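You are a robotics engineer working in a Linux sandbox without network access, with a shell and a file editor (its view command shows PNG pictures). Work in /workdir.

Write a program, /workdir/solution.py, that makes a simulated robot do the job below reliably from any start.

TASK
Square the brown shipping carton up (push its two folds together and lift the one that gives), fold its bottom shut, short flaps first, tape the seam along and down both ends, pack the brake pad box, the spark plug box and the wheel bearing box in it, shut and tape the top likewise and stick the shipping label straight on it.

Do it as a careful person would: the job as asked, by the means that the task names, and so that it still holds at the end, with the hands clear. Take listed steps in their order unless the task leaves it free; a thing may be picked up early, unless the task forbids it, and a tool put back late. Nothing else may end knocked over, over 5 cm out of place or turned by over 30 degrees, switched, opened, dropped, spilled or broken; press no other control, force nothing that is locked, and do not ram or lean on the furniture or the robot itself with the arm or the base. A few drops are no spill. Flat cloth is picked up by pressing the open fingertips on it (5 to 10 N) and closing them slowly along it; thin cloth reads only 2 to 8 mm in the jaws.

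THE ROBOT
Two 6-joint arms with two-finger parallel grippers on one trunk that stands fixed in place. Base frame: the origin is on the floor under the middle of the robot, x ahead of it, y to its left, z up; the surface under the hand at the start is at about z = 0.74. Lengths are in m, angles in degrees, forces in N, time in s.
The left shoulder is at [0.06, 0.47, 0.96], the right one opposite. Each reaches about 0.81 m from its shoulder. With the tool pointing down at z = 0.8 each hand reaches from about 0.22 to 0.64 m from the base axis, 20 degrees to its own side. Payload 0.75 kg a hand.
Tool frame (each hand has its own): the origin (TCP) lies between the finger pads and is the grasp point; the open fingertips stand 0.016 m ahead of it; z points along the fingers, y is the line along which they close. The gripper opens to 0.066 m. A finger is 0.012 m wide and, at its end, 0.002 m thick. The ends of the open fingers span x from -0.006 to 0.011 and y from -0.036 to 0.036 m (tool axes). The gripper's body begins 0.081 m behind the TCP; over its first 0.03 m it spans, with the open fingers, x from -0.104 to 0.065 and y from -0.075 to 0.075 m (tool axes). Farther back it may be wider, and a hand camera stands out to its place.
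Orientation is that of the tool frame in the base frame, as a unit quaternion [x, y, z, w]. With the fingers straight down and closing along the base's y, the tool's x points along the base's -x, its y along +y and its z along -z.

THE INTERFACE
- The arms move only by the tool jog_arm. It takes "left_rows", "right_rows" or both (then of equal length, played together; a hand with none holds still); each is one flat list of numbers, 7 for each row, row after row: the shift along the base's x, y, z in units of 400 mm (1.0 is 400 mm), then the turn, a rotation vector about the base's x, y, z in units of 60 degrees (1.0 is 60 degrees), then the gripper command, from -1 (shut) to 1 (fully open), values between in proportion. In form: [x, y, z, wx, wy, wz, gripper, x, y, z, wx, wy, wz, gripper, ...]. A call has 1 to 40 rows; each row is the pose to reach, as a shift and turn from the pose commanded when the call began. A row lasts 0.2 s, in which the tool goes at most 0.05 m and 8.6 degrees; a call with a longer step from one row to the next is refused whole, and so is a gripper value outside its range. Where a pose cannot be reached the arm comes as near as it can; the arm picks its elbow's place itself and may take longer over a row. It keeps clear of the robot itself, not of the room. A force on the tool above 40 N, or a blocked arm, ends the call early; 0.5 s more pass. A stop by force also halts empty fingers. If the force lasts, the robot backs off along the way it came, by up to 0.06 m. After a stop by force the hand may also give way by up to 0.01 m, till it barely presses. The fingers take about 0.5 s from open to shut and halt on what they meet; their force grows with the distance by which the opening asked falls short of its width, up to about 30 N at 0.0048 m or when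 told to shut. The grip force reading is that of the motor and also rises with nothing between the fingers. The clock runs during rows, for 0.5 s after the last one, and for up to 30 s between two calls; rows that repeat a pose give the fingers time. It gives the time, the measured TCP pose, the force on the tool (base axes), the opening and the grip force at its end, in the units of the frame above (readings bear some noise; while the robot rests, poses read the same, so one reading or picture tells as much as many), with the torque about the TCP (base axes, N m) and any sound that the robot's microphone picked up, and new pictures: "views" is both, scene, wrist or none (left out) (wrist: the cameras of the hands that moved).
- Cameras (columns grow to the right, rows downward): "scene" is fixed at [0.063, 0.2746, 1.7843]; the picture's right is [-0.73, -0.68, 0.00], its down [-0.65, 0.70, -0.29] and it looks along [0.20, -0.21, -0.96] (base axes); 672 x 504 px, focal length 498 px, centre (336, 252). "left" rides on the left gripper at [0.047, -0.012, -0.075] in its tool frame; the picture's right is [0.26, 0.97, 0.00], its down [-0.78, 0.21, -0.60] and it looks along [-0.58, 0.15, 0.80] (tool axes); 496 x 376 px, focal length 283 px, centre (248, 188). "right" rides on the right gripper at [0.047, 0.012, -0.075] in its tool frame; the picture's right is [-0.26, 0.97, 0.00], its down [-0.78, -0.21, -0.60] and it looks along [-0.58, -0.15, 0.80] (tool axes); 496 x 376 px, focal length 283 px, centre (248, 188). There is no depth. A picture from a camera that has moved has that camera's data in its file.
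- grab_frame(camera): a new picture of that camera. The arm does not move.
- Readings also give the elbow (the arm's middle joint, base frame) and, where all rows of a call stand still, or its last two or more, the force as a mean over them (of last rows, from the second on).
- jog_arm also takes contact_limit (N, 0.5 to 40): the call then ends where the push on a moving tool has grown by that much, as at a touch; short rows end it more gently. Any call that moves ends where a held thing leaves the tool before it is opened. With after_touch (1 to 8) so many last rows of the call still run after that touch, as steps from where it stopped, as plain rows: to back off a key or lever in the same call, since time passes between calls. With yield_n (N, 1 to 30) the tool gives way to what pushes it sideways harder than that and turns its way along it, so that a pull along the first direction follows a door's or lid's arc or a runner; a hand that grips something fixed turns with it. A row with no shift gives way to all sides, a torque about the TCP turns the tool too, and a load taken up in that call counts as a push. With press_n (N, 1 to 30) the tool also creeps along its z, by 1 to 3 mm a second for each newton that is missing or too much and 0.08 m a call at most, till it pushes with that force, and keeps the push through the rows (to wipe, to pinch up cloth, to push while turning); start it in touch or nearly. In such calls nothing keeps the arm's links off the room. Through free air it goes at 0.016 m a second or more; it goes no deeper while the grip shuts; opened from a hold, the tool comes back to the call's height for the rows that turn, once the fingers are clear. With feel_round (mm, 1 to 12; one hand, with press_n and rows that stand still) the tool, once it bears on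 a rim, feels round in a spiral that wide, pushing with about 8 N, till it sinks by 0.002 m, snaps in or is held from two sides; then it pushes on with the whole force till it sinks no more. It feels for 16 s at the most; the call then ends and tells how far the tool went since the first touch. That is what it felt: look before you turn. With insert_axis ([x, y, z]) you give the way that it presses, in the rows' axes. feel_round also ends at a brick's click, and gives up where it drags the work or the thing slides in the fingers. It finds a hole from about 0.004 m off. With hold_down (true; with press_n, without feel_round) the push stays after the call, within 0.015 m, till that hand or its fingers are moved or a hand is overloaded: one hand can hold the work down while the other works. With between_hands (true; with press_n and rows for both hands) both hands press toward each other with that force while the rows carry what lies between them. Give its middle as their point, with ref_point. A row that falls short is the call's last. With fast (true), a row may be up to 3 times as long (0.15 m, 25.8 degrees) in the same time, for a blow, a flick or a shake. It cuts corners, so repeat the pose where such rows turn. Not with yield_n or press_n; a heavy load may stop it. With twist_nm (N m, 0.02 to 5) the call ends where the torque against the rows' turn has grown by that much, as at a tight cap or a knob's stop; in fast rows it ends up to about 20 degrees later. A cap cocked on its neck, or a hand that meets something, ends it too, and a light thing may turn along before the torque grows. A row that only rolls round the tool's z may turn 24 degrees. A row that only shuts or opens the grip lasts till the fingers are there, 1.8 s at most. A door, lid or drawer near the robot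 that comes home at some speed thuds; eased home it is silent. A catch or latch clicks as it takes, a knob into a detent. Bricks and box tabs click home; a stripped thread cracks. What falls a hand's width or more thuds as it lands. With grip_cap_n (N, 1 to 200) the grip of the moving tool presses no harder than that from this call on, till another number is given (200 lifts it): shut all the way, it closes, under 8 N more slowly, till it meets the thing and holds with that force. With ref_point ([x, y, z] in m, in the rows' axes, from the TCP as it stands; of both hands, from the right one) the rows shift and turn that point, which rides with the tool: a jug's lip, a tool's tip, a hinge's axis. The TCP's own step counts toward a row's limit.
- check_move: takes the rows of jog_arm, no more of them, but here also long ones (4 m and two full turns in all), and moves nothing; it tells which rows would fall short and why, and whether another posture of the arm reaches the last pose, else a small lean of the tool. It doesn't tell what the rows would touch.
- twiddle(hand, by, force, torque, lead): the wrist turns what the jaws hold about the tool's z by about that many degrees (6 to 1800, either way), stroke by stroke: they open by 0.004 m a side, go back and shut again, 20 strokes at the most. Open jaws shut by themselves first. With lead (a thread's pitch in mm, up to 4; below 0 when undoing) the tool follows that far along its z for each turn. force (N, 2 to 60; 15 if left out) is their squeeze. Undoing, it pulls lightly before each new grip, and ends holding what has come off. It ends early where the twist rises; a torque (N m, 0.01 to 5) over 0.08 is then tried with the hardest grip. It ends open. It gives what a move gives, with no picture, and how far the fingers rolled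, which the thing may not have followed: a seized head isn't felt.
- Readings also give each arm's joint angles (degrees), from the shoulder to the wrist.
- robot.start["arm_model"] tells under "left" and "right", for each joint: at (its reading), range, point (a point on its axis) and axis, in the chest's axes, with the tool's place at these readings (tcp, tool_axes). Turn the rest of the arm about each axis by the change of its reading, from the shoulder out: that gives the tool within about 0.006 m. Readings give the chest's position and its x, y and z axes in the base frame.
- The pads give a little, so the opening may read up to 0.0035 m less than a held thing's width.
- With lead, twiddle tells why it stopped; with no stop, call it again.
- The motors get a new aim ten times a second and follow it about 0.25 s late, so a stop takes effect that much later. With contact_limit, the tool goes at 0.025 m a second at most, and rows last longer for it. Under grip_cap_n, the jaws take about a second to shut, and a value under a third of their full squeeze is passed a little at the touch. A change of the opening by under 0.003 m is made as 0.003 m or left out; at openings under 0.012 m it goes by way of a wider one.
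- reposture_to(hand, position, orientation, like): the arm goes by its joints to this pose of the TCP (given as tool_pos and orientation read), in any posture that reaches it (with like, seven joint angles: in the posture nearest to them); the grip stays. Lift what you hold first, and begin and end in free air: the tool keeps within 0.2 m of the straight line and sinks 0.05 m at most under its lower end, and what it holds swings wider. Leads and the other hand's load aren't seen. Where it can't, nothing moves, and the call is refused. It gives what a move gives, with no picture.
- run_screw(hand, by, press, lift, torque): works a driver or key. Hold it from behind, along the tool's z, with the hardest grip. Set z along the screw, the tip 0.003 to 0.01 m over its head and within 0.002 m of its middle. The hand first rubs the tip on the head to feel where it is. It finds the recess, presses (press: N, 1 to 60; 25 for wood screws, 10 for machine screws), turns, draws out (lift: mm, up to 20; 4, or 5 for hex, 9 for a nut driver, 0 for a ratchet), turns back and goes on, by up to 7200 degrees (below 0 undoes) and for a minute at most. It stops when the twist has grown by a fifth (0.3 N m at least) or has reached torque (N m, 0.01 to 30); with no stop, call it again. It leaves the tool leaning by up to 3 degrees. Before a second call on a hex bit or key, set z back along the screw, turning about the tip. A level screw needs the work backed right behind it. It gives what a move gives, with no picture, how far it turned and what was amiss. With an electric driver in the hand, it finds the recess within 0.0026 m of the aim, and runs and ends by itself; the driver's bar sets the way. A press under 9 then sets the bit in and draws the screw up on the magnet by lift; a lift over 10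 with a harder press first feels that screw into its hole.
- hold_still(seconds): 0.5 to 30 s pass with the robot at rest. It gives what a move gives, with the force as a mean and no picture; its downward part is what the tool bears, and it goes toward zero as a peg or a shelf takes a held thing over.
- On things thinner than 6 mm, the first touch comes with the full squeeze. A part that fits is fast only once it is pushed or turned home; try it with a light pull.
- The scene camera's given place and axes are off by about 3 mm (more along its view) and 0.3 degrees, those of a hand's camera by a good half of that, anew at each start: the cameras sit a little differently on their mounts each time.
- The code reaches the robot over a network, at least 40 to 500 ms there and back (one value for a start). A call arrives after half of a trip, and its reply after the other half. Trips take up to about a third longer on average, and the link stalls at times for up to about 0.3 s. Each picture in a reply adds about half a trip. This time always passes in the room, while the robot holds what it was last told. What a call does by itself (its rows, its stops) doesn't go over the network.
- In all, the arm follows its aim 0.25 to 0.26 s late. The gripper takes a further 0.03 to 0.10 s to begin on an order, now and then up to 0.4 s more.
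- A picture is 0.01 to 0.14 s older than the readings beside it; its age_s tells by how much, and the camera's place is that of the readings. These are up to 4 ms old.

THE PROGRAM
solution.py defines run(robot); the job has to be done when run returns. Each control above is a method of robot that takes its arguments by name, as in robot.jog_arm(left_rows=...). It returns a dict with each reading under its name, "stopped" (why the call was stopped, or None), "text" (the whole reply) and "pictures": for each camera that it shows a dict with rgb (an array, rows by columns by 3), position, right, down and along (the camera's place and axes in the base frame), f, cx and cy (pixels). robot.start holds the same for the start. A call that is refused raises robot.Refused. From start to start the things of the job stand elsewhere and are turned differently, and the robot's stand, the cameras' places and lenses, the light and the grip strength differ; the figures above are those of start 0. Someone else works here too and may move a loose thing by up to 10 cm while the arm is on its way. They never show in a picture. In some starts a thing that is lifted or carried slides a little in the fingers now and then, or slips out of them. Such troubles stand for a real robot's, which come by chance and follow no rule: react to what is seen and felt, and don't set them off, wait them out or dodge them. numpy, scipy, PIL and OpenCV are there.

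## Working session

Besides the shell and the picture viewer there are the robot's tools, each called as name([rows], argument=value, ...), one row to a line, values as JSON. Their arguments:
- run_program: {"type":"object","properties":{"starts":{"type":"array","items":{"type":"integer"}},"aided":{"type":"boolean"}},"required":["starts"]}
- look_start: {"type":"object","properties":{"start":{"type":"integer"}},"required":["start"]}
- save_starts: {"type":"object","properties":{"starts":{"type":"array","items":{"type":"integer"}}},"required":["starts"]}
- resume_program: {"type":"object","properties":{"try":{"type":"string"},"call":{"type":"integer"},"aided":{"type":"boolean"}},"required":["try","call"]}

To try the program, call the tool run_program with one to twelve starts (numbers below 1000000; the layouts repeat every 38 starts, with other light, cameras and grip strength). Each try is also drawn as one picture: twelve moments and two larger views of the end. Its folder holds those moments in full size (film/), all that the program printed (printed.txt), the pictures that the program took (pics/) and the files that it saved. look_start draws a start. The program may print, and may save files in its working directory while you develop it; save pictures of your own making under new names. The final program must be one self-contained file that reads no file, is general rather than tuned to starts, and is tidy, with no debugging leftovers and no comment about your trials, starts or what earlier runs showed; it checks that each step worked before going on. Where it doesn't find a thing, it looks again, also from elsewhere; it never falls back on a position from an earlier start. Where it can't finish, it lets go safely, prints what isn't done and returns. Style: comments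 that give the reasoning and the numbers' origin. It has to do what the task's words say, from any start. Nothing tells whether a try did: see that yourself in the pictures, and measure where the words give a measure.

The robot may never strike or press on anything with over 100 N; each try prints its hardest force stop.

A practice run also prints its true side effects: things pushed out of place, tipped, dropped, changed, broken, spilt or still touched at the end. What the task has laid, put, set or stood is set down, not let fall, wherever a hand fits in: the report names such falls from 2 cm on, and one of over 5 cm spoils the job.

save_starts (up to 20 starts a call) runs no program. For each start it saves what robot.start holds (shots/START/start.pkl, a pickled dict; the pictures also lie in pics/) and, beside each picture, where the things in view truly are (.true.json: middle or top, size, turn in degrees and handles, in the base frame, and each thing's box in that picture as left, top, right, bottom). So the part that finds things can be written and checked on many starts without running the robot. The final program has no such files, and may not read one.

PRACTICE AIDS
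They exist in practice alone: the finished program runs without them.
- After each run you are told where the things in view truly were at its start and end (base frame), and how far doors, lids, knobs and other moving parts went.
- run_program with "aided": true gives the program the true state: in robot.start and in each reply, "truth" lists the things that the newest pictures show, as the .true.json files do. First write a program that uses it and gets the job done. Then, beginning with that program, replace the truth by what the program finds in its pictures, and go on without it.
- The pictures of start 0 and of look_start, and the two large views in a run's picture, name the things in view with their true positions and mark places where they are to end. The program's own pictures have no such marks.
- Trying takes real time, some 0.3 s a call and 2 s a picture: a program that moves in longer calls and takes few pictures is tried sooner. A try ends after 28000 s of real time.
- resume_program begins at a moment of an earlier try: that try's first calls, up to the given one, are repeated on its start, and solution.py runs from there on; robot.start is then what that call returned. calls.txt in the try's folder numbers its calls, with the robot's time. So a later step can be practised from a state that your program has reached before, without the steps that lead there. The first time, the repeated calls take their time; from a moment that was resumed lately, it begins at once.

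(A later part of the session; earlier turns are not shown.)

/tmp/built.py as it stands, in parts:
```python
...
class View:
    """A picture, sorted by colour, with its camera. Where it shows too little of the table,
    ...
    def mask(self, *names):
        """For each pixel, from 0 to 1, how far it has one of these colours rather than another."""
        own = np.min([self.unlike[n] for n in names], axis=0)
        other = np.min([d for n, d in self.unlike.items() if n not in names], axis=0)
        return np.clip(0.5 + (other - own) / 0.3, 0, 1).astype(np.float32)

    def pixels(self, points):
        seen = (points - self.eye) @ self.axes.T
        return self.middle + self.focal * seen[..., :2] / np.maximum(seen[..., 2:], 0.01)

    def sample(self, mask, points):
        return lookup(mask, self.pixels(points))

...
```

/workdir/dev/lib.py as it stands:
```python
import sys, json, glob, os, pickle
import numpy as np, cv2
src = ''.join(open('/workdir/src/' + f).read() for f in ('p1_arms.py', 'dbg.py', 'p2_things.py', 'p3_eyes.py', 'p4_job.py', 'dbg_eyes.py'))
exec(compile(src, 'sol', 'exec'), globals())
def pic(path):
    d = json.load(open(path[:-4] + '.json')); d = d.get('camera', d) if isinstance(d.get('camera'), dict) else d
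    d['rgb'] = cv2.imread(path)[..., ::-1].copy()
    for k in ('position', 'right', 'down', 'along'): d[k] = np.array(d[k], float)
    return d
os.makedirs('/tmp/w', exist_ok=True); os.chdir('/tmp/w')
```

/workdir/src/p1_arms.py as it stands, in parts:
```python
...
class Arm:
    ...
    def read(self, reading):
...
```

```bash
cd /workdir; cat src/head.py src/p1_arms.py
```

```text
"""Square up a shipping carton, tape its bottom, pack three boxes, tape its top and label it.

The arms are soft, and their force readings are mostly friction. So pushes are made with a model of
the joints' give, and a touch is told by how far a hand stays behind its aim. Things are found by
fitting their outlines to coloured regions in the pictures, and the tape is followed by ear.
Lengths are in m, angles in degrees, forces in N.
"""
import functools
import math
import re

import cv2
import numpy as np
from scipy import ndimage, optimize
from scipy.spatial.transform import Rotation

X, Y, Z = np.eye(3)
TABLE = 0.74
OPEN = 0.066


class Trouble(Exception):
    """A step did not go as it should."""


class Halted(Trouble):
    """The robot ended a move early."""


# ------------------------------------------------------------------ geometry

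def unit(v):
    return np.asarray(v, float) / np.linalg.norm(v)


def rot(axis, degrees):
    return Rotation.from_rotvec(unit(axis) * math.radians(degrees)).as_matrix()


def sin(degrees):
    return math.sin(math.radians(degrees))


def cos(degrees):
    return math.cos(math.radians(degrees))


def heading(degrees):
    return np.array([cos(degrees), sin(degrees), 0.0])


def azimuth(v):
    return math.degrees(math.atan2(v[1], v[0]))


def wrap(degrees, period=360.0):
    return (degrees + period / 2) % period - period / 2


def turn_between(a, b):
    """Rotation vector, in degrees, that takes orientation a to b."""
    return np.degrees(Rotation.from_matrix(b @ a.T).as_rotvec())


def turned(axes, by):
    return Rotation.from_rotvec(np.radians(by)).as_matrix() @ axes


DOWN = np.diag([-1.0, 1.0, -1.0])
TIP = np.array([0.0, 0.0, 0.0155])      # the ends of the shut fingers, in the tool frame


def tilt(toward, lean, roll=0.0):
    """Fingers leaning off straight down so that they point toward an azimuth.
    Roll 0: jaws side by side, camera underneath; +-90: one jaw over the other."""
    return rot(Z, toward) @ rot(Y, -lean) @ DOWN @ rot(Z, roll)


def at(point, axes, offset=TIP):
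    """The tool pose that puts a point of the tool at a place."""
    return np.asarray(point, float) - axes @ offset, axes


def jaw(axes, toward, back=0.0, opening=OPEN):
    """The tool-frame place of the end of that open finger which lies toward a direction;
    with back, of a point that far up its outer face, which slopes by 24 degrees."""
    return np.array([0, (opening / 2 + 0.445 * back) * np.sign(axes[:, 1] @ toward), TIP[2] - back])


# ------------------------------------------------------------------ the arms

# Link lengths and joint ranges as robot.start["arm_model"] gives them.
UPPER, FORE, HAND, ELBOW_OFFSET = 0.3059, 0.300, 0.1998, 11.31
REACH = UPPER + FORE - 0.013        # of the wrist, short of a straight elbow
JOINT_RANGE = np.array([[-175, 175], [-104, 70], [2, 178], [-175, 175], [-105, 126], [-175, 175]])
# How far each joint stays behind its command by friction (degrees) and how far it gives
# (degrees per N m). These and the weights in Arm.sag are fitted to the joints' readings.
FRICTION = np.array([0.27, 0.50, 0.42, 0.11, 0.11, 0.28])
SOFTNESS = np.array([0.82, 0.30, 0.30, 0.75, 0.30, 2.0])
JOINT_ERRORS = np.array([1.0, 0.4, 0.4, 2.5, 2.0, 3.0])      # by about so many degrees the joints' readings are off


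def joint_room(q):
    return np.minimum(q - JOINT_RANGE[:, 0], JOINT_RANGE[:, 1] - q).min()


class Arm:
    """One arm's readings, and a model of it that tells which command brings the tool to a pose
    with a given push. The joints are so soft (up to 6 mm for each newton) that a push is best
    made by adding the joints' give to the command."""

    def __init__(self, name, reading):
        self.name = name
        self.side = 1 if name == 'left' else -1
        self.shoulder = np.array([0.06, 0.47 * self.side, 0.96])
        self.errors = np.zeros(6)       # what the joints truly stand at, less what they read
        self.read(reading)
        self.grip = self.width
        self.slack = np.zeros(6)
        self.push = np.zeros(3)         # the force that the tool is to exert,
        self.contact = TIP              # at this point of the tool
        self.load, self.load_at = 0.0, np.zeros(3)
        self.holding = None
        self.learn()

    def read(self, reading):
        self.told = np.array(reading[self.name + '_tool_pos'], float), Rotation.from_quat(reading[self.name + '_orientation']).as_matrix()
        self.force = np.array(reading[self.name + '_wrist_force'], float)
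        self.width = reading[self.name + '_width']
        q = np.delete(reading[self.name + '_joint angles'], 2).astype(float)
        q[[0, 3, 5]] *= -self.side      # the left arm counts its rolling joints the other way
        self.joints = self.inverse(*self.told, q) + self.errors
        self.pos, self.axes = self.forward(self.joints)

    def correct(self, errors):
        self.errors, self.joints = self.errors + errors, self.joints + errors
        self.aim = self.pos, self.axes = self.forward(self.joints)

    def carried(self, eye, axes, q, change):
        """Where the hand's camera gets to when the joints change from q."""
        (pos, hand), (new_pos, new_hand) = self.forward(q), self.forward(q + change)
        return new_pos + new_hand @ hand.T @ (eye - pos), axes @ hand @ new_hand.T

    def point(self):
        return self.pos + self.axes @ self.contact

    def lag(self):
        """How far the contact point stays behind its aim."""
        return self.aim[0] + self.aim[1] @ self.contact - self.point()

    def forward(self, q):
        waist = rot(Z, q[0])
        fore = waist @ rot(Y, q[1] + q[2])
        axes = fore @ rot(Z, q[3]) @ rot(Y, q[4]) @ rot(Z, q[5])
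        elbow = self.shoulder + UPPER * (waist @ rot(Y, q[1] + ELBOW_OFFSET))[:, 2]
        return elbow + FORE * fore[:, 2] + HAND * axes[:, 2], axes

    def inverse(self, pos, axes, near=None):
        w = pos - HAND * axes[:, 2] - self.shoulder
        d = min(np.linalg.norm(w), UPPER + FORE - 1e-6)
        waist = azimuth(w)
        pitch = math.degrees(math.atan2(math.hypot(w[0], w[1]), w[2]))
        upper = pitch - math.degrees(math.acos((UPPER ** 2 + d * d - FORE ** 2) / (2 * UPPER * d)))
        fore = pitch + math.degrees(math.acos((FORE ** 2 + d * d - UPPER ** 2) / (2 * FORE * d)))
        m = (rot(Z, waist) @ rot(Y, fore)).T @ axes
        wrist = np.degrees([math.atan2(m[1, 2], m[0, 2]), math.acos(np.clip(m[2, 2], -1, 1)),
                            math.atan2(m[2, 1], -m[2, 0])])
        if near is not None:            # the wrist reaches each orientation in two ways
            both = [near[3:] + wrap(c - near[3:]) for c in (wrist, wrist * [1, -1, 1] + [180, 0, 180])]
            wrist = min(both, key=lambda c: np.abs(c - near[3:]).sum())
        return np.r_[waist, upper - ELBOW_OFFSET, fore - upper + ELBOW_OFFSET, wrist]

    def within_reach(self, pos, axes, *rest, about=np.zeros(3)):
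        """The same pose, with the hand leaning about one of its points till the wrist can get there."""
        for _ in range(100):
            wrist = pos - HAND * axes[:, 2] - self.shoulder
            if np.linalg.norm(wrist) <= REACH:
                break
            pos, axes = at(pos + axes @ about, rot(np.cross(axes @ (about + HAND * Z), wrist), 0.5) @ axes, about)
        return (pos, axes, *rest)

    def posture(self, poses):
        """The joint angles for the first of these poses from which the arm can follow them all,
        and the room in degrees that is left to the joints' ends on the way."""
        q = self.inverse(*poses[0][:2])
        choices = []
        for first in (q, np.r_[q[:3], wrap(q[3:] * [1, -1, 1] + [180, 0, 180])]):
            now, room = first, np.inf
            for pose in poses:
                now = self.inverse(*pose[:2], now)
                room = min(room, joint_room(now - self.errors))
            choices.append((first, room))
        return min(choices, key=lambda c: abs(c[0][3]) + 22 * max(0, 8 - c[1]))

    def sag(self, q):
        """Degrees to add to each joint to make up for the arm's weight."""
        upper, fore, roll, bend = q[1] + ELBOW_OFFSET, q[1] + q[2], q[3], q[4]
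        elbow, wrist = UPPER * sin(upper), FORE * sin(fore)
        hand = HAND * (sin(fore) * cos(bend) + cos(fore) * cos(roll) * sin(bend))
        return np.array([0, -2.9 * elbow - 1.8 * wrist - 1.3 * hand, -1.8 * wrist - 1.0 * hand,
                         2.5 * HAND * sin(fore) * sin(roll) * sin(bend),
                         -1.6 * HAND * (cos(fore) * sin(bend) + sin(fore) * cos(roll) * cos(bend)), 0])

    def levers(self, q, offset):
        """Metres that a point of the tool moves for a radian of each joint."""
        places = np.array([pos + axes @ offset for pos, axes in map(self.forward, q + 0.01 * np.eye(7, 6, -1))])
        return (places[1:] - places[0]) / math.radians(0.01)

    def give(self):
        """Metres that the contact point gives for each newton, as a matrix."""
        levers = self.levers(self.joints, self.contact)
        return levers.T @ np.diag(np.radians(SOFTNESS)) @ levers

    def lead(self, q, slack, push):
        """The command under which the joints come to rest at q."""
        q = q + self.sag(q) + slack
        if push.any():
            q = q + SOFTNESS * (self.levers(q, self.contact) @ push)
        if self.load:
            q = q + SOFTNESS * self.levers(q, self.load_at)[:, 2] * self.load
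        return self.forward(q - self.errors)

    def follow(self, pos, axes, before):
        """The joint angles for the next pose of a path. With the wrist nearly straight, its two rolling
        joints would whirl against each other, and the robot gives up. One can stand in for the other
        there, so they are kept slow and off their ends at the cost of a slight turn of the hand."""
        q = self.inverse(pos, axes, before)
        pace, limit = 8 + abs(q[4]), 172 - 30 / (1 + abs(q[4]))
        low, high = np.clip(JOINT_RANGE + [2, -2], -limit, limit).T + self.errors
        roll = np.clip(q[3], before[3] - pace, before[3] + pace)
        last = q[5] + (q[3] - roll) * cos(q[4])
        roll = np.clip(roll + (last - np.clip(last, low[5], high[5])) * cos(q[4]), low[3], high[3])
        eased = np.clip(np.r_[q[:3], roll, q[4] * cos(q[3] - roll), q[5] + (q[3] - roll) * cos(q[4])], low, high)
        if not np.allclose(eased, q): CLIPS.append((self.name, np.round(q), np.round(eased)))  # DEBUG
        return q if np.allclose(eased, q) else self.shift_to(pos, eased)

    def steps(self, path):
        """Commands for a dense path of (pos, axes, opening, push)."""
        before, slack, out = self.inverse(*self.aim, self.joints), self.slack, []
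        for pos, axes, grip, push in path:
            q = self.follow(pos, axes, before)
            slack = np.clip(slack + 15 * (q - before), -FRICTION, FRICTION)
            before = q
            out.append((*self.lead(q, slack, push), grip, push, slack, self.forward(q)))
        return out

    def shift_to(self, pos, q):
        """Bring the tool to a place by the shoulder and elbow alone, keeping off their ends and
        keeping the wrist from over the shoulder, where the arm would whirl round."""
        now = q.copy()
        for _ in range(6):
            pos = pos + max(0, 0.09 - UPPER * sin(now[1] + ELBOW_OFFSET) - FORE * sin(now[1] + now[2])) * heading(now[0])
            levers = self.levers(now, np.zeros(3))[:3]
            now[:3] += np.degrees(np.linalg.solve(levers @ levers.T + 0.002 * np.eye(3), levers @ (pos - self.forward(now)[0])))
            now = np.clip(now, np.minimum(q, JOINT_RANGE[:, 0] + 20), np.maximum(q, JOINT_RANGE[:, 1] - 20))
        return now

    def way_to(self, pos, q):
        """Poses that take the tool to a place in a straight line while the wrist's joints turn
        evenly to those of q. Unlike an even turn of the tool, this can pass a straight wrist. It has to do so
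        briskly, with the other joints at rest, or the robot begins to whirl the wrist round the other way."""
        start = self.inverse(*self.aim, self.joints)
        count = math.ceil(max(np.abs(q - start).sum() / 9, np.linalg.norm(pos - self.aim[0]) / 0.04, 1))
        # A load is eased into motion and out of it.
        shares = np.sin(np.linspace(0, np.pi / 2, 2 * count + 2)) ** 2 if self.load else np.linspace(0, 1, count + 1)
        way = np.r_[start, self.aim[0]] + np.outer(shares[1:], np.r_[q - start, pos - self.aim[0]])
        if start[4] * q[4] < 0 and abs(q[4] - start[4]) > 16:
            passed = np.argmax(way[:, 4] * q[4] > 0)
            way[:-1, 4] = np.sign(way[:-1, 4]) * np.maximum(np.abs(way[:-1, 4]), 12)
            way = np.insert(way, [passed] * 3, way[passed], axis=0)
            way[passed:passed + 3, 4] = np.sign(q[4]) * np.array([-12, -4, 4])
        return [self.forward(self.shift_to(step[6:], step[:6])) for step in way]

    def over(self, pos, axes, height):
        """That far above a pose, with the wrist's joints as they are there."""
        return self.forward(self.shift_to(pos + height * Z, self.inverse(pos, axes, self.joints)))

    def learn(self):
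        """In free air, whatever is left between aim and reading is an error in the estimate of
        the robot's command, from which all rows count."""
        self.command = self.lead(self.joints, self.slack, self.push)
        self.aim = (self.pos, self.axes)

    def unload(self):
        self.holding, self.load, self.contact = None, 0.0, TIP

    def rebase(self):
        """After a stop the robot takes the measured pose as its command."""
        self.command, self.aim = self.told, (self.pos, self.axes)
        self.push = np.zeros(3)
        self.slack = np.clip(-self.sag(self.joints), -FRICTION, FRICTION)


class Rig:
    """Moves both arms along waypoints (pos, axes, opening, push); None keeps a value."""

    def __init__(self, robot):
        self.robot = robot
        self.left, self.right = self.arms = Arm('left', robot.start), Arm('right', robot.start)
        self.heard = []
        self.scene_error = np.zeros(3)      # of that camera's given place
        self.time = robot.start['time_s']  # DEBUG

    def note(self, reading):
        for arm in self.arms:
            arm.read(reading)
        self.heard += re.findall(r'\w+', ' '.join(re.findall(r'heard: (.*)', reading['text'])))
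        self.time = reading['time_s']  # DEBUG
        remark(reading)  # DEBUG

    def move(self, paths, speed=0.15, turn=35.0, touching=False, wait=0, **options):
        if not paths:
            return
        paths = {a: [w] if isinstance(w, tuple) else list(w) for a, w in paths.items()}
        dense = {a: [] for a in paths}
        now = {a: (*a.aim, a.grip, a.push) for a in paths}
        for i in range(max(map(len, paths.values()))):
            goal = {a: tuple(old if new is None else np.asarray(new, float)
                             for old, new in zip(now[a], (*w[min(i, len(w) - 1)], None, None, None)))
                    for a, w in paths.items()}
            turns = {a: turn_between(now[a][1], goal[a][1]) for a in paths}
            seconds = max(max(np.linalg.norm(goal[a][0] - now[a][0]) / speed, np.linalg.norm(turns[a]) / turn,
                              np.linalg.norm(goal[a][3] - now[a][3]) / 15) for a in paths)
            count = max(1, math.ceil(seconds / 0.2 - 1e-6))
            for a in paths:
                for f in np.arange(1, count + 1) / count:
                    pos, grip, push = (now[a][k] + f * (goal[a][k] - now[a][k]) for k in (0, 2, 3))
                    dense[a].append(a.within_reach(pos, turned(now[a][1], f * turns[a]), grip, push))
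            now = goal
        self.play({a: a.steps(dense[a] + dense[a][-1:] * wait) for a in paths}, options)
        if not touching:
            for a in paths:
                a.learn()

    def play(self, wanted, options, patience=4):
        clips()  # DEBUG
        steps, last = {a: [] for a in wanted}, {a: a.command for a in wanted}
        for row in zip(*wanted.values()):       # a row may be 0.05 m and 8.6 degrees long
            row = dict(zip(wanted, row))
            turns = {a: turn_between(last[a][1], row[a][1]) for a in row}
            count = max(math.ceil(max(np.linalg.norm(row[a][0] - last[a][0]) / 0.049,
                                      np.linalg.norm(turns[a]) / 8.5, 0.1)) for a in row)
            for a in row:
                steps[a] += [(last[a][0] + f * (row[a][0] - last[a][0]), turned(last[a][1], f * turns[a]), *row[a][2:])
                             for f in np.arange(1, count + 1) / count]
            last = row
        total, first = len(next(iter(steps.values()))), 0
        while first < total:
            end = first + 1                     # a call takes 40 rows, and turns of under 180 degrees
            while end < min(total, first + 40) and all(
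                    np.linalg.norm(turn_between(a.command[1], steps[a][end][1])) < 170 for a in steps):
                end += 1
            rows = {a.name + '_rows': [float(x) for pos, axes, grip, *_ in steps[a][first:end]
                                       for x in (*(pos - a.command[0]) / 0.4, *turn_between(a.command[1], axes) / 60,
                                                 np.clip(2 * grip / OPEN - 1, -1, 1))] for a in steps}
            reading = self.robot.jog_arm(**rows, **options)
            self.note(reading)
            short = re.search(r'(left|right) hand out of reach.*?row (\d+)(?:.*short by ([\d.]+) m)?', reading['text'])
            if short:
                end = first + int(short.group(2))
            for a in steps:
                pos, axes, a.grip, a.push, a.slack, a.aim = steps[a][end - 1]
                a.command = (pos, axes)
            if reading['stopped']:
                for a in steps:
                    a.rebase()
                why = str(reading['stopped'])
                if 'left the tool' not in why:
                    raise Halted(why)
                for a in steps:
                    if a.holding and a.name + ' hand' in why:
                        a.unload()
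                        raise Halted(why)
                row = first + int(re.search(r'row (\d+)', why).group(1)) - 1        # nothing was meant to be held
                return self.play({a: steps[a][min(row, total - 1):] for a in steps}, options, patience)
            if short:                           # that ended the call; the rows after it may well be reached
                getattr(self, short.group(1)).learn()
                if patience <= 0:
                    raise Halted(short.group())
                return self.play({a: steps[a][end:] for a in steps}, options, patience - min(float(short.group(3) or 1) / 0.03, 1))
            first = end

    def travel(self, goals, above=0.0, then=None):
        """Go through free air to the first of each arm's poses, in a posture that suits them all, or to a height
        above it and then to another. The hand may roll right round on the way; it has done so at the first height."""
        goals = {a: [a.within_reach(*pose) for pose in ([g] if isinstance(g, tuple) else g)] for a, g in goals.items()}
        postures = {a: a.posture(g)[0] for a, g in goals.items()}

        def go(height):
            self.move({a: [(*pose, *g[0][2:3]) for pose in a.way_to(g[0][0] + height * Z, postures[a])] for a, g in goals.items()},
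                      speed=0.25, turn=42)

        go(above)
        for a, q in postures.items():
            if abs(q[4]) > 15 and abs(a.joints[3] - q[3]) > 90:     # the wrist went round the other way
                print('REPOSTURE', a.name, np.round(a.joints), np.round(q))  # DEBUG
                self.note(self.robot.reposture_to(
                    hand=a.name, position=a.command[0].tolist(), orientation=Rotation.from_matrix(a.command[1]).as_quat().tolist(),
                    like=np.insert(q * [-a.side, 1, 1, -a.side, 1, -a.side], 2, 0).tolist()))
                a.learn()
        if then is not None:
            go(then)

    def hoist(self, arm, height):
        """Raise a hand by the shoulder and elbow alone."""
        self.move({arm: arm.way_to(arm.aim[0] + height * Z, arm.joints)}, speed=0.2)

    def place(self, paths, within=0.0012, **options):
        """Move through free air, and correct until the readings are on the last waypoint."""
        self.move(paths, **options)
        goals = {a: (w if isinstance(w, tuple) else w[-1])[:2] for a, w in paths.items()}
        for limit in (0.03, 0.015, 0.012, 0.01):
            miss = {a: np.linalg.norm(g[0] - a.pos) for a, g in goals.items()}
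            if max(miss.values()) > limit:
                raise Halted('a hand does not get to its place')
            if max(miss.values()) > within and limit > 0.01:
                self.move({a: g for a, g in goals.items() if miss[a] > within})

    def lower(self, arm, pose):
        """Slowly, and stopping at a touch, for someone may have moved a thing under the hand."""
        self.move({arm: pose}, speed=0.025, contact_limit=22)
        self.place({arm: pose})

    def set_down(self, poses, heights):
        """Go down through poses(height) till the hands stay behind, as the table bears their load. Gives the last height."""
        def lag():
            return np.mean([arm.lag()[2] for arm in poses(0)])

        hanging = lag()
        for height in heights:
            self.move(poses(height), speed=0.02, touching=True)
            print('set down', height, round(1000 * (lag() - hanging)), [np.round(a.force) for a in poses(0)])  # DEBUG
            if lag() < hanging - 0.004:
                break
        return height

    def grip(self, arm, opening, newtons=200):
        self.move({arm: (None, None, opening)}, touching=True, wait=6 if newtons < 200 else 4, grip_cap_n=newtons)

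    def wait(self, seconds):
        self.note(self.robot.hold_still(seconds=seconds))

    def look(self, camera='scene'):
        """A picture, with the camera's pose corrected."""
        picture = self.robot.grab_frame(camera=camera)['pictures'][camera]
        eye, axes = np.array(picture['position'], float), np.array([picture[k] for k in ('right', 'down', 'along')], float)
        if camera == 'scene':
            eye += self.scene_error
        else:
            arm = getattr(self, camera)
            eye, axes = arm.carried(eye, axes, arm.joints - arm.errors, arm.errors)
        return {**picture, 'position': eye, 'right': axes[0], 'down': axes[1], 'along': axes[2]}
```

```bash
cd /workdir; ls runs | tail -15; grep -n "SEE carton\|=====\|Trying" runs/108_start29/printed.txt | cut -c1-170 | sed -n 1,70p
```

```text
107_start1033
107_start1034
107_start1035
107_start1036
107_start1037
108_start1
108_start1026
108_start1032
108_start1036
108_start1038
108_start1039
108_start1040
108_start1041
108_start26
108_start29
1:===== square the carton up 0.0
39:===== stand it up 208.2
51:SEE carton (0.3786,-0.0306,-88.1) 0.75  corner 90.3 true None {}
52:===== turn it 253.8
53:SEE carton (0.3785,-0.0305,-88.1) 0.77  corner 90.4 true None {}
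55:SEE carton (0.3608,-0.0002,-20.3) 0.69  corner 82.1 true None {}
56:===== fold the bottom's short flaps 285.9
57:SEE carton (0.3606,-0.0003,-20.2) 0.67  corner 81.9 true None {}
67:===== fold the bottom's long flaps 333.3
68:SEE carton (0.3639,-0.0069,-22.3) 0.82  corner 86.8 true None {}
76:===== tape the bottom 383.6
77:SEE carton (0.3660,0.0001,-22.9) 0.89  corner 87.6 true None {}
98:Trying to tape the bottom: the tape has torn.
105:SEE carton (0.3703,-0.0027,-22.8) 0.88  corner 87.4 true None {}
109:Trying to tape the bottom: a hand does not get to its place.
115:SEE carton (0.3743,-0.0116,-23.0) 0.88  corner 87.5 true None {}
167:SEE carton (0.3799,-0.0186,-23.1) 0.88  corner 87.5 true None {}
169:===== turn the carton over 897.6
198:SEE carton (0.3581,0.0047,-18.5) 0.53  corner 91.8 true None {}
199:Trying to turn the carton over: the carton does not stand as it should.
205:SEE carton (0.3580,0.0047,-18.5) 0.54  corner 91.8 true None {}
206:Trying to turn the carton over: the carton does not stand as it should.
212:SEE carton (0.3580,0.0049,-18.6) 0.56  corner 91.9 true None {}
213:===== set it straight 995.3
214:SEE carton (0.3579,0.0050,-18.5) 0.57  corner 92.0 true None {}
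215:===== pack the brake pad box 995.3
216:SEE carton (0.3579,0.0047,-18.5) 0.56  corner 91.8 true None {}
227:SEE carton (0.3579,0.0047,-18.5) 0.60  corner 91.7 true None {}
230:===== pack the spark plug box 1048.5
231:SEE carton (0.3580,0.0047,-18.5) 0.61  corner 91.9 true None {}
242:SEE carton (0.3579,0.0019,-18.5) 0.58  corner 91.6 true None {}
245:===== pack the wheel bearing box 1105.9
246:SEE carton (0.3582,0.0019,-18.5) 0.56  corner 91.7 true None {}
257:SEE carton (0.3581,0.0020,-18.5) 0.56  corner 91.7 true None {}
260:===== fold the top's short flaps 1159.2
261:SEE carton (0.3579,0.0019,-18.5) 0.55  corner 91.6 true None {}
263:Trying to fold the top's short flaps: a hand does not get to its place.
266:SEE carton (0.3580,0.0019,-18.5) 0.54  corner 91.8 true None {}
267:Trying to fold the top's short flaps: the carton does not stand as it should.
270:SEE carton (0.3579,0.0019,-18.5) 0.56  corner 91.5 true None {}
280:===== fold the top's long flaps 1239.2
281:SEE carton (0.3592,-0.0006,-18.2) 0.62  corner 91.8 true None {}
289:===== tape the top 1292.9
290:SEE carton (0.3580,0.0003,-18.0) 0.77  corner 92.3 true None {}
342:SEE carton (0.3625,-0.0038,-18.0) 0.84  corner 91.8 true None {}
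344:===== stick the label on 1517.4
345:SEE carton (0.3626,-0.0039,-18.0) 0.85  corner 91.9 true None {}
358:SEE carton (0.3622,-0.0032,-17.8) 0.85  corner 91.8 true None {}
```

```bash
cd /workdir; ls runs/108_start29 | head -80 | tr '\n' ' '; ls runs/108_start29/pics | wc -l; cat dev/at.py; sed -n 76,116p runs/108_start29/printed.txt | cut -c1-200; sed -n 260,266p runs/108_start29/printed.txt | cut -c1-260
```

```text
calls.txt data.pkl film film.png fit01.jpg fit02.jpg fit03.jpg fit04.jpg fit05.jpg fit06.jpg fit07.jpg fit08.jpg fit09.jpg fit10.jpg fit11.jpg fit12.jpg fit13.jpg fit14.jpg fit15.jpg fit16.jpg fit17.jpg fit18.jpg fit19.jpg fit20.jpg fit21.jpg fit22.jpg fit23.jpg fit24.jpg fit25.jpg fit26.jpg fit27.jpg fit28.jpg fit29.jpg fit30.jpg fit31.jpg fit32.jpg fit33.jpg fit34.jpg fit35.jpg fit36.jpg fit37.jpg fit38.jpg fit39.jpg fit40.jpg fit41.jpg fit42.jpg fit43.jpg fit44.jpg fit45.jpg fit46.jpg fit47.jpg fit48.jpg fit49.jpg fit50.jpg fit51.jpg fit52.jpg fit53.jpg fit54.jpg fit55.jpg fit56.jpg fit57.jpg fit58.jpg fit59.jpg fit60.jpg fit61.jpg fit62.jpg fit63.jpg fit64.jpg pics printed.txt solution.py truths.pkl 440
#!/usr/bin/env python3
"""at.py RUN START:t[,t..] ... [-z half] : crops of the pictures taken at those times, round the work place -> /tmp/m.png"""
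import sys, glob, json, cv2, numpy as np
a = sys.argv[1:]; half, cols, ctr = 110, 4, [0.35, 0, 0.86]
for f in ('-z', '-c', '-p'):
    if f in a:
        i = a.index(f); v = a[i + 1]; del a[i:i + 2]
        if f == '-z': half = int(v)
        elif f == '-c': cols = int(v)
        else: ctr = list(map(float, v.split(',')))
ims = []
for item in a[1:]:
    s, ts = item.split(':'); d = f'/workdir/runs/{a[0]}_start{s}'
    L = [l.split() for l in open(d + '/calls.txt') if 'grab_frame' in l]; P = sorted((p for p in glob.glob(d + '/pics/*.png') if '/000_' not in p), key=lambda p: int(p.split('/')[-1].split('_')[0]))
    for t in map(float, ts.split(',')):
        p = P[min(range(len(L)), key=lambda i: abs(float(L[i][1]) - t))]; im = cv2.imread(p); c = json.load(open(p[:-4] + '.json')); c = c['camera'] if isinstance(c.get('camera'), dict) else c
        if 'scene' in p:
            q = np.array(ctr) - c['position']; x, y = (int(c['c' + k] + c['f'] * (q @ c[n]) / (q @ c['along'])) for k, n in (('x', 'right'), ('y', 'down')))
            im = cv2.copyMakeBorder(im, 300, 300, 300, 300, 0)[y + 300 - half:y + 300 + half, x + 300 - half:x + 300 + half]
        im = cv2.resize(im, (360, 360), interpolation=cv2.INTER_CUBIC); cv2.putText(im, f'{s}:{t:.0f} ' + p.split('/')[-1][:3], (4, 18), 0, 0.55, (255, 255, 255), 1); ims.append(im)
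cols = min(cols, len(ims)); ims += [ims[0] * 0] * (-len(ims) % cols)
cv2.imwrite('/tmp/m.png', np.vstack([np.hstack(ims[i:i + cols]) for i in range(0, len(ims), cols)]))
===== tape the bottom 383.6
SEE carton (0.3660,0.0001,-22.9) 0.89  corner 87.6 true None {}
SEE gun (0.5219,-0.3274,10.2) 1.00  
close -9 -3 0 -1.1 0.88
bared 4
-- sight | rol 126 1 39 | F -6 -10 -10 | TRUE 119 30 40 psi -0 hv 1 t97 box -1 0 w21.8  o 0 0 0
seam [3. 5. 0.] [ 0.2 -0.5 -0.3] [0.22 0.48] 0.8
swing 4 -5 -21 0.69
-- sight | rol 125 -23 37 | F 1 1 -7 | TRUE 118 -4 37 psi -1 hv -18 t93 box -1 0 w21.8  o 0 0 0
seam [3. 5. 0.] [ 0.2 -0.5 -0.3] [0.22 0.48] 0.8
swing 5 -2 14 0.73
-- 154 -47 0 | rol 155 -9 -58 | F 8 11 0 | TRUE 147 -4 -58 psi -1 hv 2 t88  w21.8  o -1 0 0
-- 136 -47 0 -3 | rol 141 -9 -53 | F 9 9 -4 | TRUE 139 -6 -55 psi 1 hv 1 t88  w22.0  o -1 0 0
-- 136 -45 0 -5 | rol 133 -8 -51 | F 4 -4 -6 | TRUE 138 -4 -54 psi 3 hv 3 t88  w22.3 r o -1 0 0
-- 131 30 3 | rol 132 -7 29 | F 5 10 -1 | TRUE 126 -1 26 psi 3 hv -7 t91  w21.8 rr o 0 0 0
-- 102 30 9 | rol 101 -7 26 | F 5 10 1 | TRUE 96 -4 24 psi 8 hv -14 t93  w21.8  o -1 1 0
-- 100 8 9 -1 9 | rol 99 -4 12 | F 3 5 10 | TRUE 91 -7 10 psi 8 hv -13 t92  w22.0 r o 0 0 0
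-- 80 8 9 -2 9 | rol 77 -2 11 | F 3 4 9 | TRUE 70 -10 9 psi 8 hv -11 t90  w21.8 r o 0 0 0
-- 55 8 9 -2 9 | rol 54 -1 11 | F 2 1 7 | TRUE 47 -12 9 psi 8 hv -11 t90  w21.8 r o 1 0 0
-- 0 8 9 -2 9 | rol -2 0 11 | F 2 4 10 | TRUE -8 -15 9 psi 8 hv -11 t89  w21.8 r o 0 0 0
-- -50 8 9 -2 9 | rol -55 1 11 | F 2 4 11 | TRUE -61 -15 9 psi 8 hv -13 t90  w21.8  o 1 1 0
-- -85 8 9 -2 9 | rol -90 5 10 | F 2 -5 6 | TRUE -97 -15 9 psi 7 hv -12 t89  w21.8 s o 1 1 0
Trying to tape the bottom: the tape has torn.
-- trouble   l lag [0 0 0] F [-2 -2 -1] at [0.219 0.58  1.045] q [ 35 -31 119   0  93   0]  r lag [0 0 0] F [ -2  -8 -10] at [0.282 0.037 1.03 ] q [ 77  17  48 -22  75   1]
  t 506.6 ang 87.8 [0.33, -0.073, 0.876] yaw -23.0 tilt 90 {'back bot': 90, 'front bot': 90, 'left bot': 95, 'right bot': 92} [('brake', [0.437, 0.303, 0.755], 132.0, 0), ('spark', [0.394, 0.446, 0.75
REMARK 523.3 ["right hand out of reach, approached as far as the arm can: row 32 (row 32: the arm can't take that pose from this posture; short by 0.002 m and 5.0 degrees)"]
set down 0.007 -3 [array([-4., -2.,  1.])]
set down 0.002 -4 [array([-3., -0.,  2.])]
set down -0.003 -4 [array([-3., -1.,  2.])]
SEE carton (0.3703,-0.0027,-22.8) 0.88  corner 87.4 true None {}
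SEE gun (0.5232,-0.3254,10.4) 1.00  
close -9 -3 0 -1.0 0.88
bared 0
Trying to tape the bottom: a hand does not get to its place.
-- trouble   l lag [0 0 0] F [-2 -2 -3] at [0.221 0.581 1.045] q [ 34 -31 118   0  93  -1]  r lag [0 0 0] F [ 1  1 -6] at [ 0.483 -0.051  1.029] q [ 48  22  43   1  66 -28]
  t 634.6 ang 87.7 [0.333, -0.083, 0.876] yaw -23.0 tilt 90 {'back bot': 90, 'front bot': 90, 'left bot': 95, 'right bot': 92} [('brake', [0.437, 0.303, 0.755], 132.0, 0), ('spark', [0.394, 0.446, 0.7
set down 0.007 2 [array([-4., -1.,  0.])]
set down 0.002 2 [array([-2.,  1.,  2.])]
set down -0.003 -2 [array([-5., -1.,  6.])]
SEE carton (0.3743,-0.0116,-23.0) 0.88  corner 87.5 true None {}
SEE gun (0.5260,-0.3275,10.5) 0.99  
===== fold the top's short flaps 1159.2
SEE carton (0.3579,0.0019,-18.5) 0.55  corner 91.6 true None {}
bared 0
Trying to fold the top's short flaps: a hand does not get to its place.
-- trouble   l lag [0 0 0] F [ 2 -6 -2] at [0.189 0.058 0.923] q [ -72   30   72   -2   95 -144]  r lag [0 0 0] F [11 11  1] at [ 0.526 -0.055  0.913] q [ 43  48  41  -5  74 -26]
  t 1176.7 ang 87.7 [0.331, -0.073, 0.792] yaw 162.0 tilt 90 {'front bot': 90, 'left bot': 90, 'right bot': 90} [('brake', [0.339, -0.028, 0.761], 163.0, 3), ('spark', [0.366, 0.042, 0.759], -19.0, 0), ('wheel', [0.368, 0.05, 0.783], -110.0, 0), ('shipp', [0.5
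SEE carton (0.3580,0.0019,-18.5) 0.54  corner 91.8 true None {}
```

```bash
cd /workdir; python - <<'E'
import cv2, numpy as np
ims=[cv2.imread(f'runs/108_start29/fit{i:02d}.jpg') for i in (35,36,40,50)]
cv2.imwrite('/tmp/m.png', np.vstack([np.hstack(ims[:2]),np.hstack(ims[2:])]))
E
```

```text
(no output)
```

View /tmp/m.png

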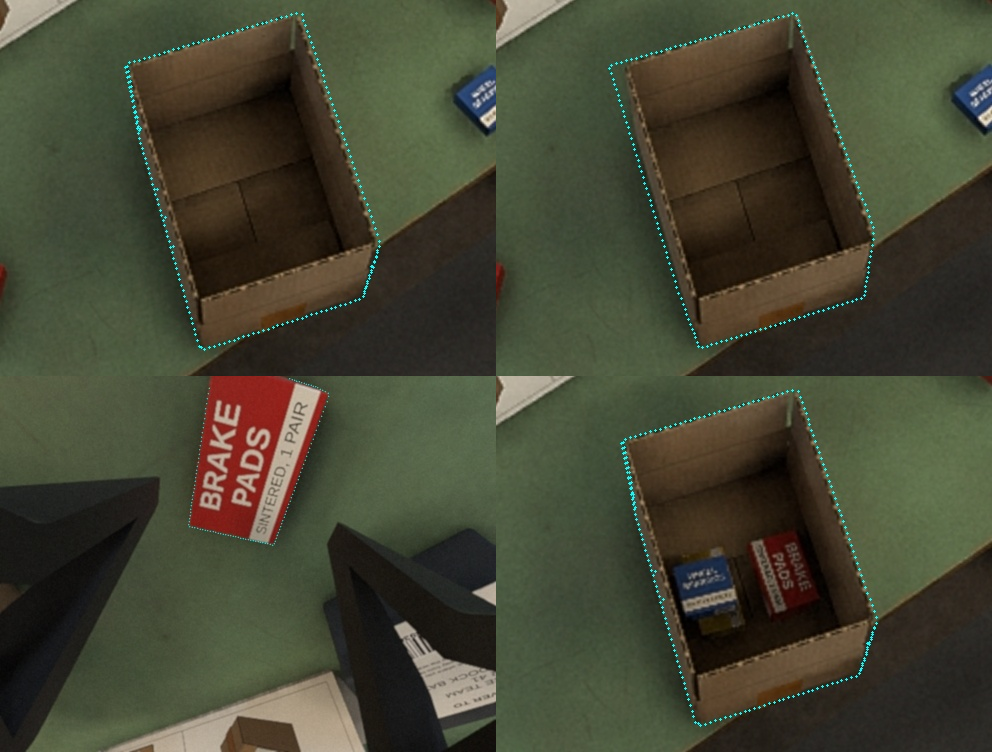

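```bash
cd /workdir; cat > /tmp/a.py <<'E'
exec(open('/workdir/dev/lib.py').read())
d='/workdir/runs/108_start29'
L=[l.split() for l in open(d+'/calls.txt') if 'grab_frame' in l]; P=sorted((p for p in glob.glob(d+'/pics/*.png') if '/000_' not in p), key=lambda p:int(p.split('/')[-1].split('_')[0]))
p=P[min(range(len(L)), key=lambda i: abs(float(L[i][1])-1159))]; print(p)
v=View(pic(p)); m=v.mask('card','tape')
c=np.int32(v.pixels(np.array([0.358,0,0.85])))
cr=lambda a: cv2.resize(a[max(c[1]-100,0):c[1]+100,c[0]-100:c[0]+100],None,fx=2.4,fy=2.4)
cv2.imwrite('/tmp/m.png', np.hstack([cr(v.rgb[...,::-1]), cr(np.uint8(np.dstack([m]*3)*255))]))
for name,pt in (('floor',[0.2,0.0,0.74]),('floor2',[0.22,0.1,0.74])):
    print(name,[v.sample(v.tone[...,k],np.array([pt])) for k in range(3)])
E
python /tmp/a.py
```

```text
/workdir/runs/108_start29/pics/598_scene.png
floor [array([0.3172], dtype=float32), array([0.1008], dtype=float32), array([-0.9541], dtype=float32)]
floor2 [array([0.3132], dtype=float32), array([0.0975], dtype=float32), array([-1.1382], dtype=float32)]
```

View /tmp/m.png

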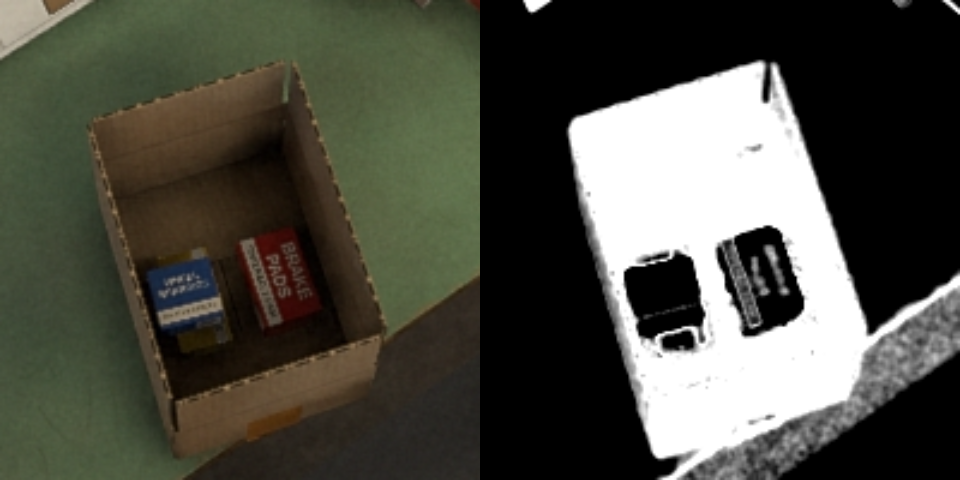

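```bash
cd /workdir; for r in 103 105 106 108; do cat runs/${r}_start*/printed.txt; done > /tmp/all.txt; echo carton; grep "^SEE carton" /tmp/all.txt | awk '{print $4}' | sort -n | head -40 | tr '\n' ' '; echo; echo lying;  grep "^SEE lying" /tmp/all.txt | awk '{print $4}' | sort -n | head -20 | tr '\n' ' '; echo; echo fits; python - <<'E'
import glob,re
for f in sorted(glob.glob('/workdir/runs/10[3568]_start*/printed.txt')):
    L=[tuple(round(float(x),2) for x in l.split()[1:3]) for l in open(f) if l.startswith('fits')]
    if len(L)>=2: print(f.split('/')[-2].replace('_start',':'), L[0][1], L[1][0], end=' | ')
E
echo; for k in gun label brake spark wheel; do echo $k;  grep "^SEE $k" /tmp/all.txt | awk '{for(i=1;i<=NF;i++) if ($i ~ /^\(/) print $(i+1)}' | sort -n | head -14 | tr '\n' ' '; echo; done; echo close; grep "^close" /tmp/all.txt | awk '{print $6}' | sort -n | head -30 | tr '\n' ' '
```

```text
carton
0.53 0.54 0.54 0.55 0.56 0.56 0.56 0.56 0.56 0.56 0.57 0.57 0.58 0.59 0.59 0.59 0.60 0.60 0.60 0.60 0.60 0.61 0.62 0.62 0.63 0.64 0.65 0.66 0.67 0.67 0.68 0.68 0.68 0.69 0.69 0.69 0.69 0.69 0.69 0.70 
lying
0.61 0.63 0.65 0.69 0.71 0.76 0.77 0.79 0.79 0.81 0.81 0.81 0.81 0.82 0.82 0.82 0.83 0.83 0.83 0.83 
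fits
103:1 0.94 0.93 | 103:10 0.94 0.94 | 103:11 0.97 0.99 | 103:15 0.95 0.99 | 103:2 0.86 0.87 | 103:20 0.94 0.11 | 103:24 0.96 0.99 | 103:3 0.94 0.98 | 103:5 0.96 0.97 | 103:8 0.85 0.97 | 103:9 0.82 0.9 | 105:12 0.94 0.99 | 105:16 0.85 0.99 | 105:17 0.87 0.79 | 105:18 0.96 0.98 | 105:19 0.84 0.97 | 105:21 0.96 0.99 | 105:22 0.87 0.95 | 105:23 0.95 0.98 | 105:25 0.91 1.0 | 105:26 0.96 0.99 | 105:27 0.97 0.81 | 105:28 0.93 0.99 | 106:1 0.95 0.99 | 106:10 0.95 0.95 | 106:20 0.93 0.99 | 106:29 0.84 0.79 | 106:30 0.93 0.99 | 106:31 0.85 0.99 | 106:32 0.95 0.99 | 106:33 0.9 1.0 | 106:34 0.8 0.84 | 106:35 0.85 0.95 | 106:36 0.96 0.98 | 106:37 0.93 1.0 | 108:1 0.94 0.97 | 108:1026 0.89 0.99 | 108:1032 0.96 0.99 | 108:1036 0.97 0.95 | 108:1038 0.91 0.98 | 108:1039 0.96 0.98 | 108:1040 0.95 0.99 | 108:1041 0.97 0.96 | 108:26 0.96 0.99 | 108:29 0.87 0.8 | 
gun
0.00 0.00 0.00 0.00 0.00 0.00 0.00 0.00 0.00 0.00 0.00 0.00 0.00 0.00 
label
0.94 0.94 0.94 0.95 0.96 0.96 0.96 0.96 0.96 0.96 0.96 0.96 0.96 0.96 
brake
0.79 0.86 0.93 0.94 0.94 0.94 0.94 0.94 0.94 0.95 0.96 0.96 0.96 0.96 
spark
0.64 0.64 0.65 0.65 0.67 0.67 0.69 0.71 0.72 0.73 0.73 0.74 0.75 0.76 
wheel
0.63 0.63 0.66 0.66 0.66 0.66 0.72 0.88 0.88 0.90 0.90 0.93 0.93 0.93 
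close
-5.2 -4.4 -4.4 -4.1 -4. -4. -4. -3.8 -3.7 -3.4 -3.2 -1.3 -1.2 -1.2 -0.5 -0.5 -0.4 -0.3 -0.3 -0.2 -0.1          
```

```bash
cd /workdir; grep -h "^Trying" runs/10[5678]_start*/printed.txt | cut -c1-110 | sed 's/[0-9.]\+/N/g' | sort | uniq -c | sort -rn
```

```text
     18 Trying to stick the label on: it is not where it was seenN
      5 Trying to pack the spark plug box: the hand missed the boxN
      4 Trying to tape the top: the gun is not to be seenN
      3 Trying to pack the wheel bearing box: a hand does not get to its placeN
      3 Trying to pack the spark plug box: stopped in row N (left hand): the held thing left the tool; the commanded p
      2 Trying to turn the carton over: the carton does not stand as it shouldN
      2 Trying to tape the top: the roller has left the seamN
      2 Trying to tape the bottom: the tape has tornN
      2 Trying to tape the bottom: stopped in row N (right hand): the held thing left the tool; the commanded pose is 
      2 Trying to pack the wheel bearing box: the hand missed the boxN
      2 Trying to pack the wheel bearing box: stopped in row N (right hand): the held thing left the tool; the command
      2 Trying to let go: stopped in row N (right hand): the held thing left the tool; the commanded pose is now the 
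      2 Trying to let go: stopped in row N (right hand): the force on the tool passed its limit at N N (the readings 
      1 Trying to turn the carton over: stopped in row N (right hand): the force on the tool passed its limit at N N 
      1 Trying to tape the top: the roller is not to be seenN
      1 Trying to tape the top: stopped in row N (right hand): the held thing left the tool; the commanded pose is now
      1 Trying to tape the top: it is not where it was seenN
      1 Trying to tape the bottom: the tape does not reach down the near endN
      1 Trying to tape the bottom: stopped in row N (right hand): the held thing left the tool; the commanded pose is
      1 Trying to tape the bottom: stopped in row N (right hand): the force on the tool passed its limit at N N (the 
      1 Trying to tape the bottom: a hand does not get to its placeN
      1 Trying to square the carton up: the carton does not stay openN
      1 Trying to square the carton up: stopped in row N (left hand): the force on the tool passed its limit at N N (
      1 Trying to pack the spark plug box: stopped in row N (left hand): the force on the tool changed by as much as w
      1 Trying to pack the spark plug box: a hand does not get to its placeN
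      1 Trying to pack the brake pad box: the hand missed the boxN
      1 Trying to pack the brake pad box: stopped in row N (left hand): the held thing left the tool; the commanded po
      1 Trying to pack the brake pad box: it is not where it was seenN
      1 Trying to fold the top's short flaps: the carton does not stand as it shouldN
      1 Trying to fold the top's short flaps: a hand does not get to its placeN
      1 Trying to fold the bottom's long flaps: the flaps do not go downN
```

```bash
cd /workdir; awk '$2>1158 && $2<1180' runs/108_start29/calls.txt | cut -c1-260; echo; awk '$2>600 && $2<637' runs/108_start29/calls.txt | cut -c1-260; python dev/at.py 108 29:1176.7,634.6 -z 130
```

```text
568 1159.2 s jog_arm
569 1159.3 s grab_frame
570 1160.7 s grab_frame
571 1172.0 s jog_arm
572 1173.0 s jog_arm
573 1173.1 s grab_frame
574 1174.4 s jog_arm
575 1175.2 s jog_arm
576 1175.9 s jog_arm
577 1176.7 s jog_arm
578 1176.8 s grab_frame
579 1178.4 s jog_arm
580 1179.6 s jog_arm

264 604.7 s jog_arm
265 612.2 s jog_arm
266 612.3 s grab_frame
267 613.8 s jog_arm
268 614.5 s jog_arm
269 617.7 s jog_arm
270 619.1 s jog_arm
271 619.9 s jog_arm
272 620.6 s jog_arm
273 622.2 s jog_arm
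274 625.4 s jog_arm
275 633.1 s jog_arm
276 634.6 s jog_arm
277 634.7 s grab_frame
278 635.5 s jog_arm
```

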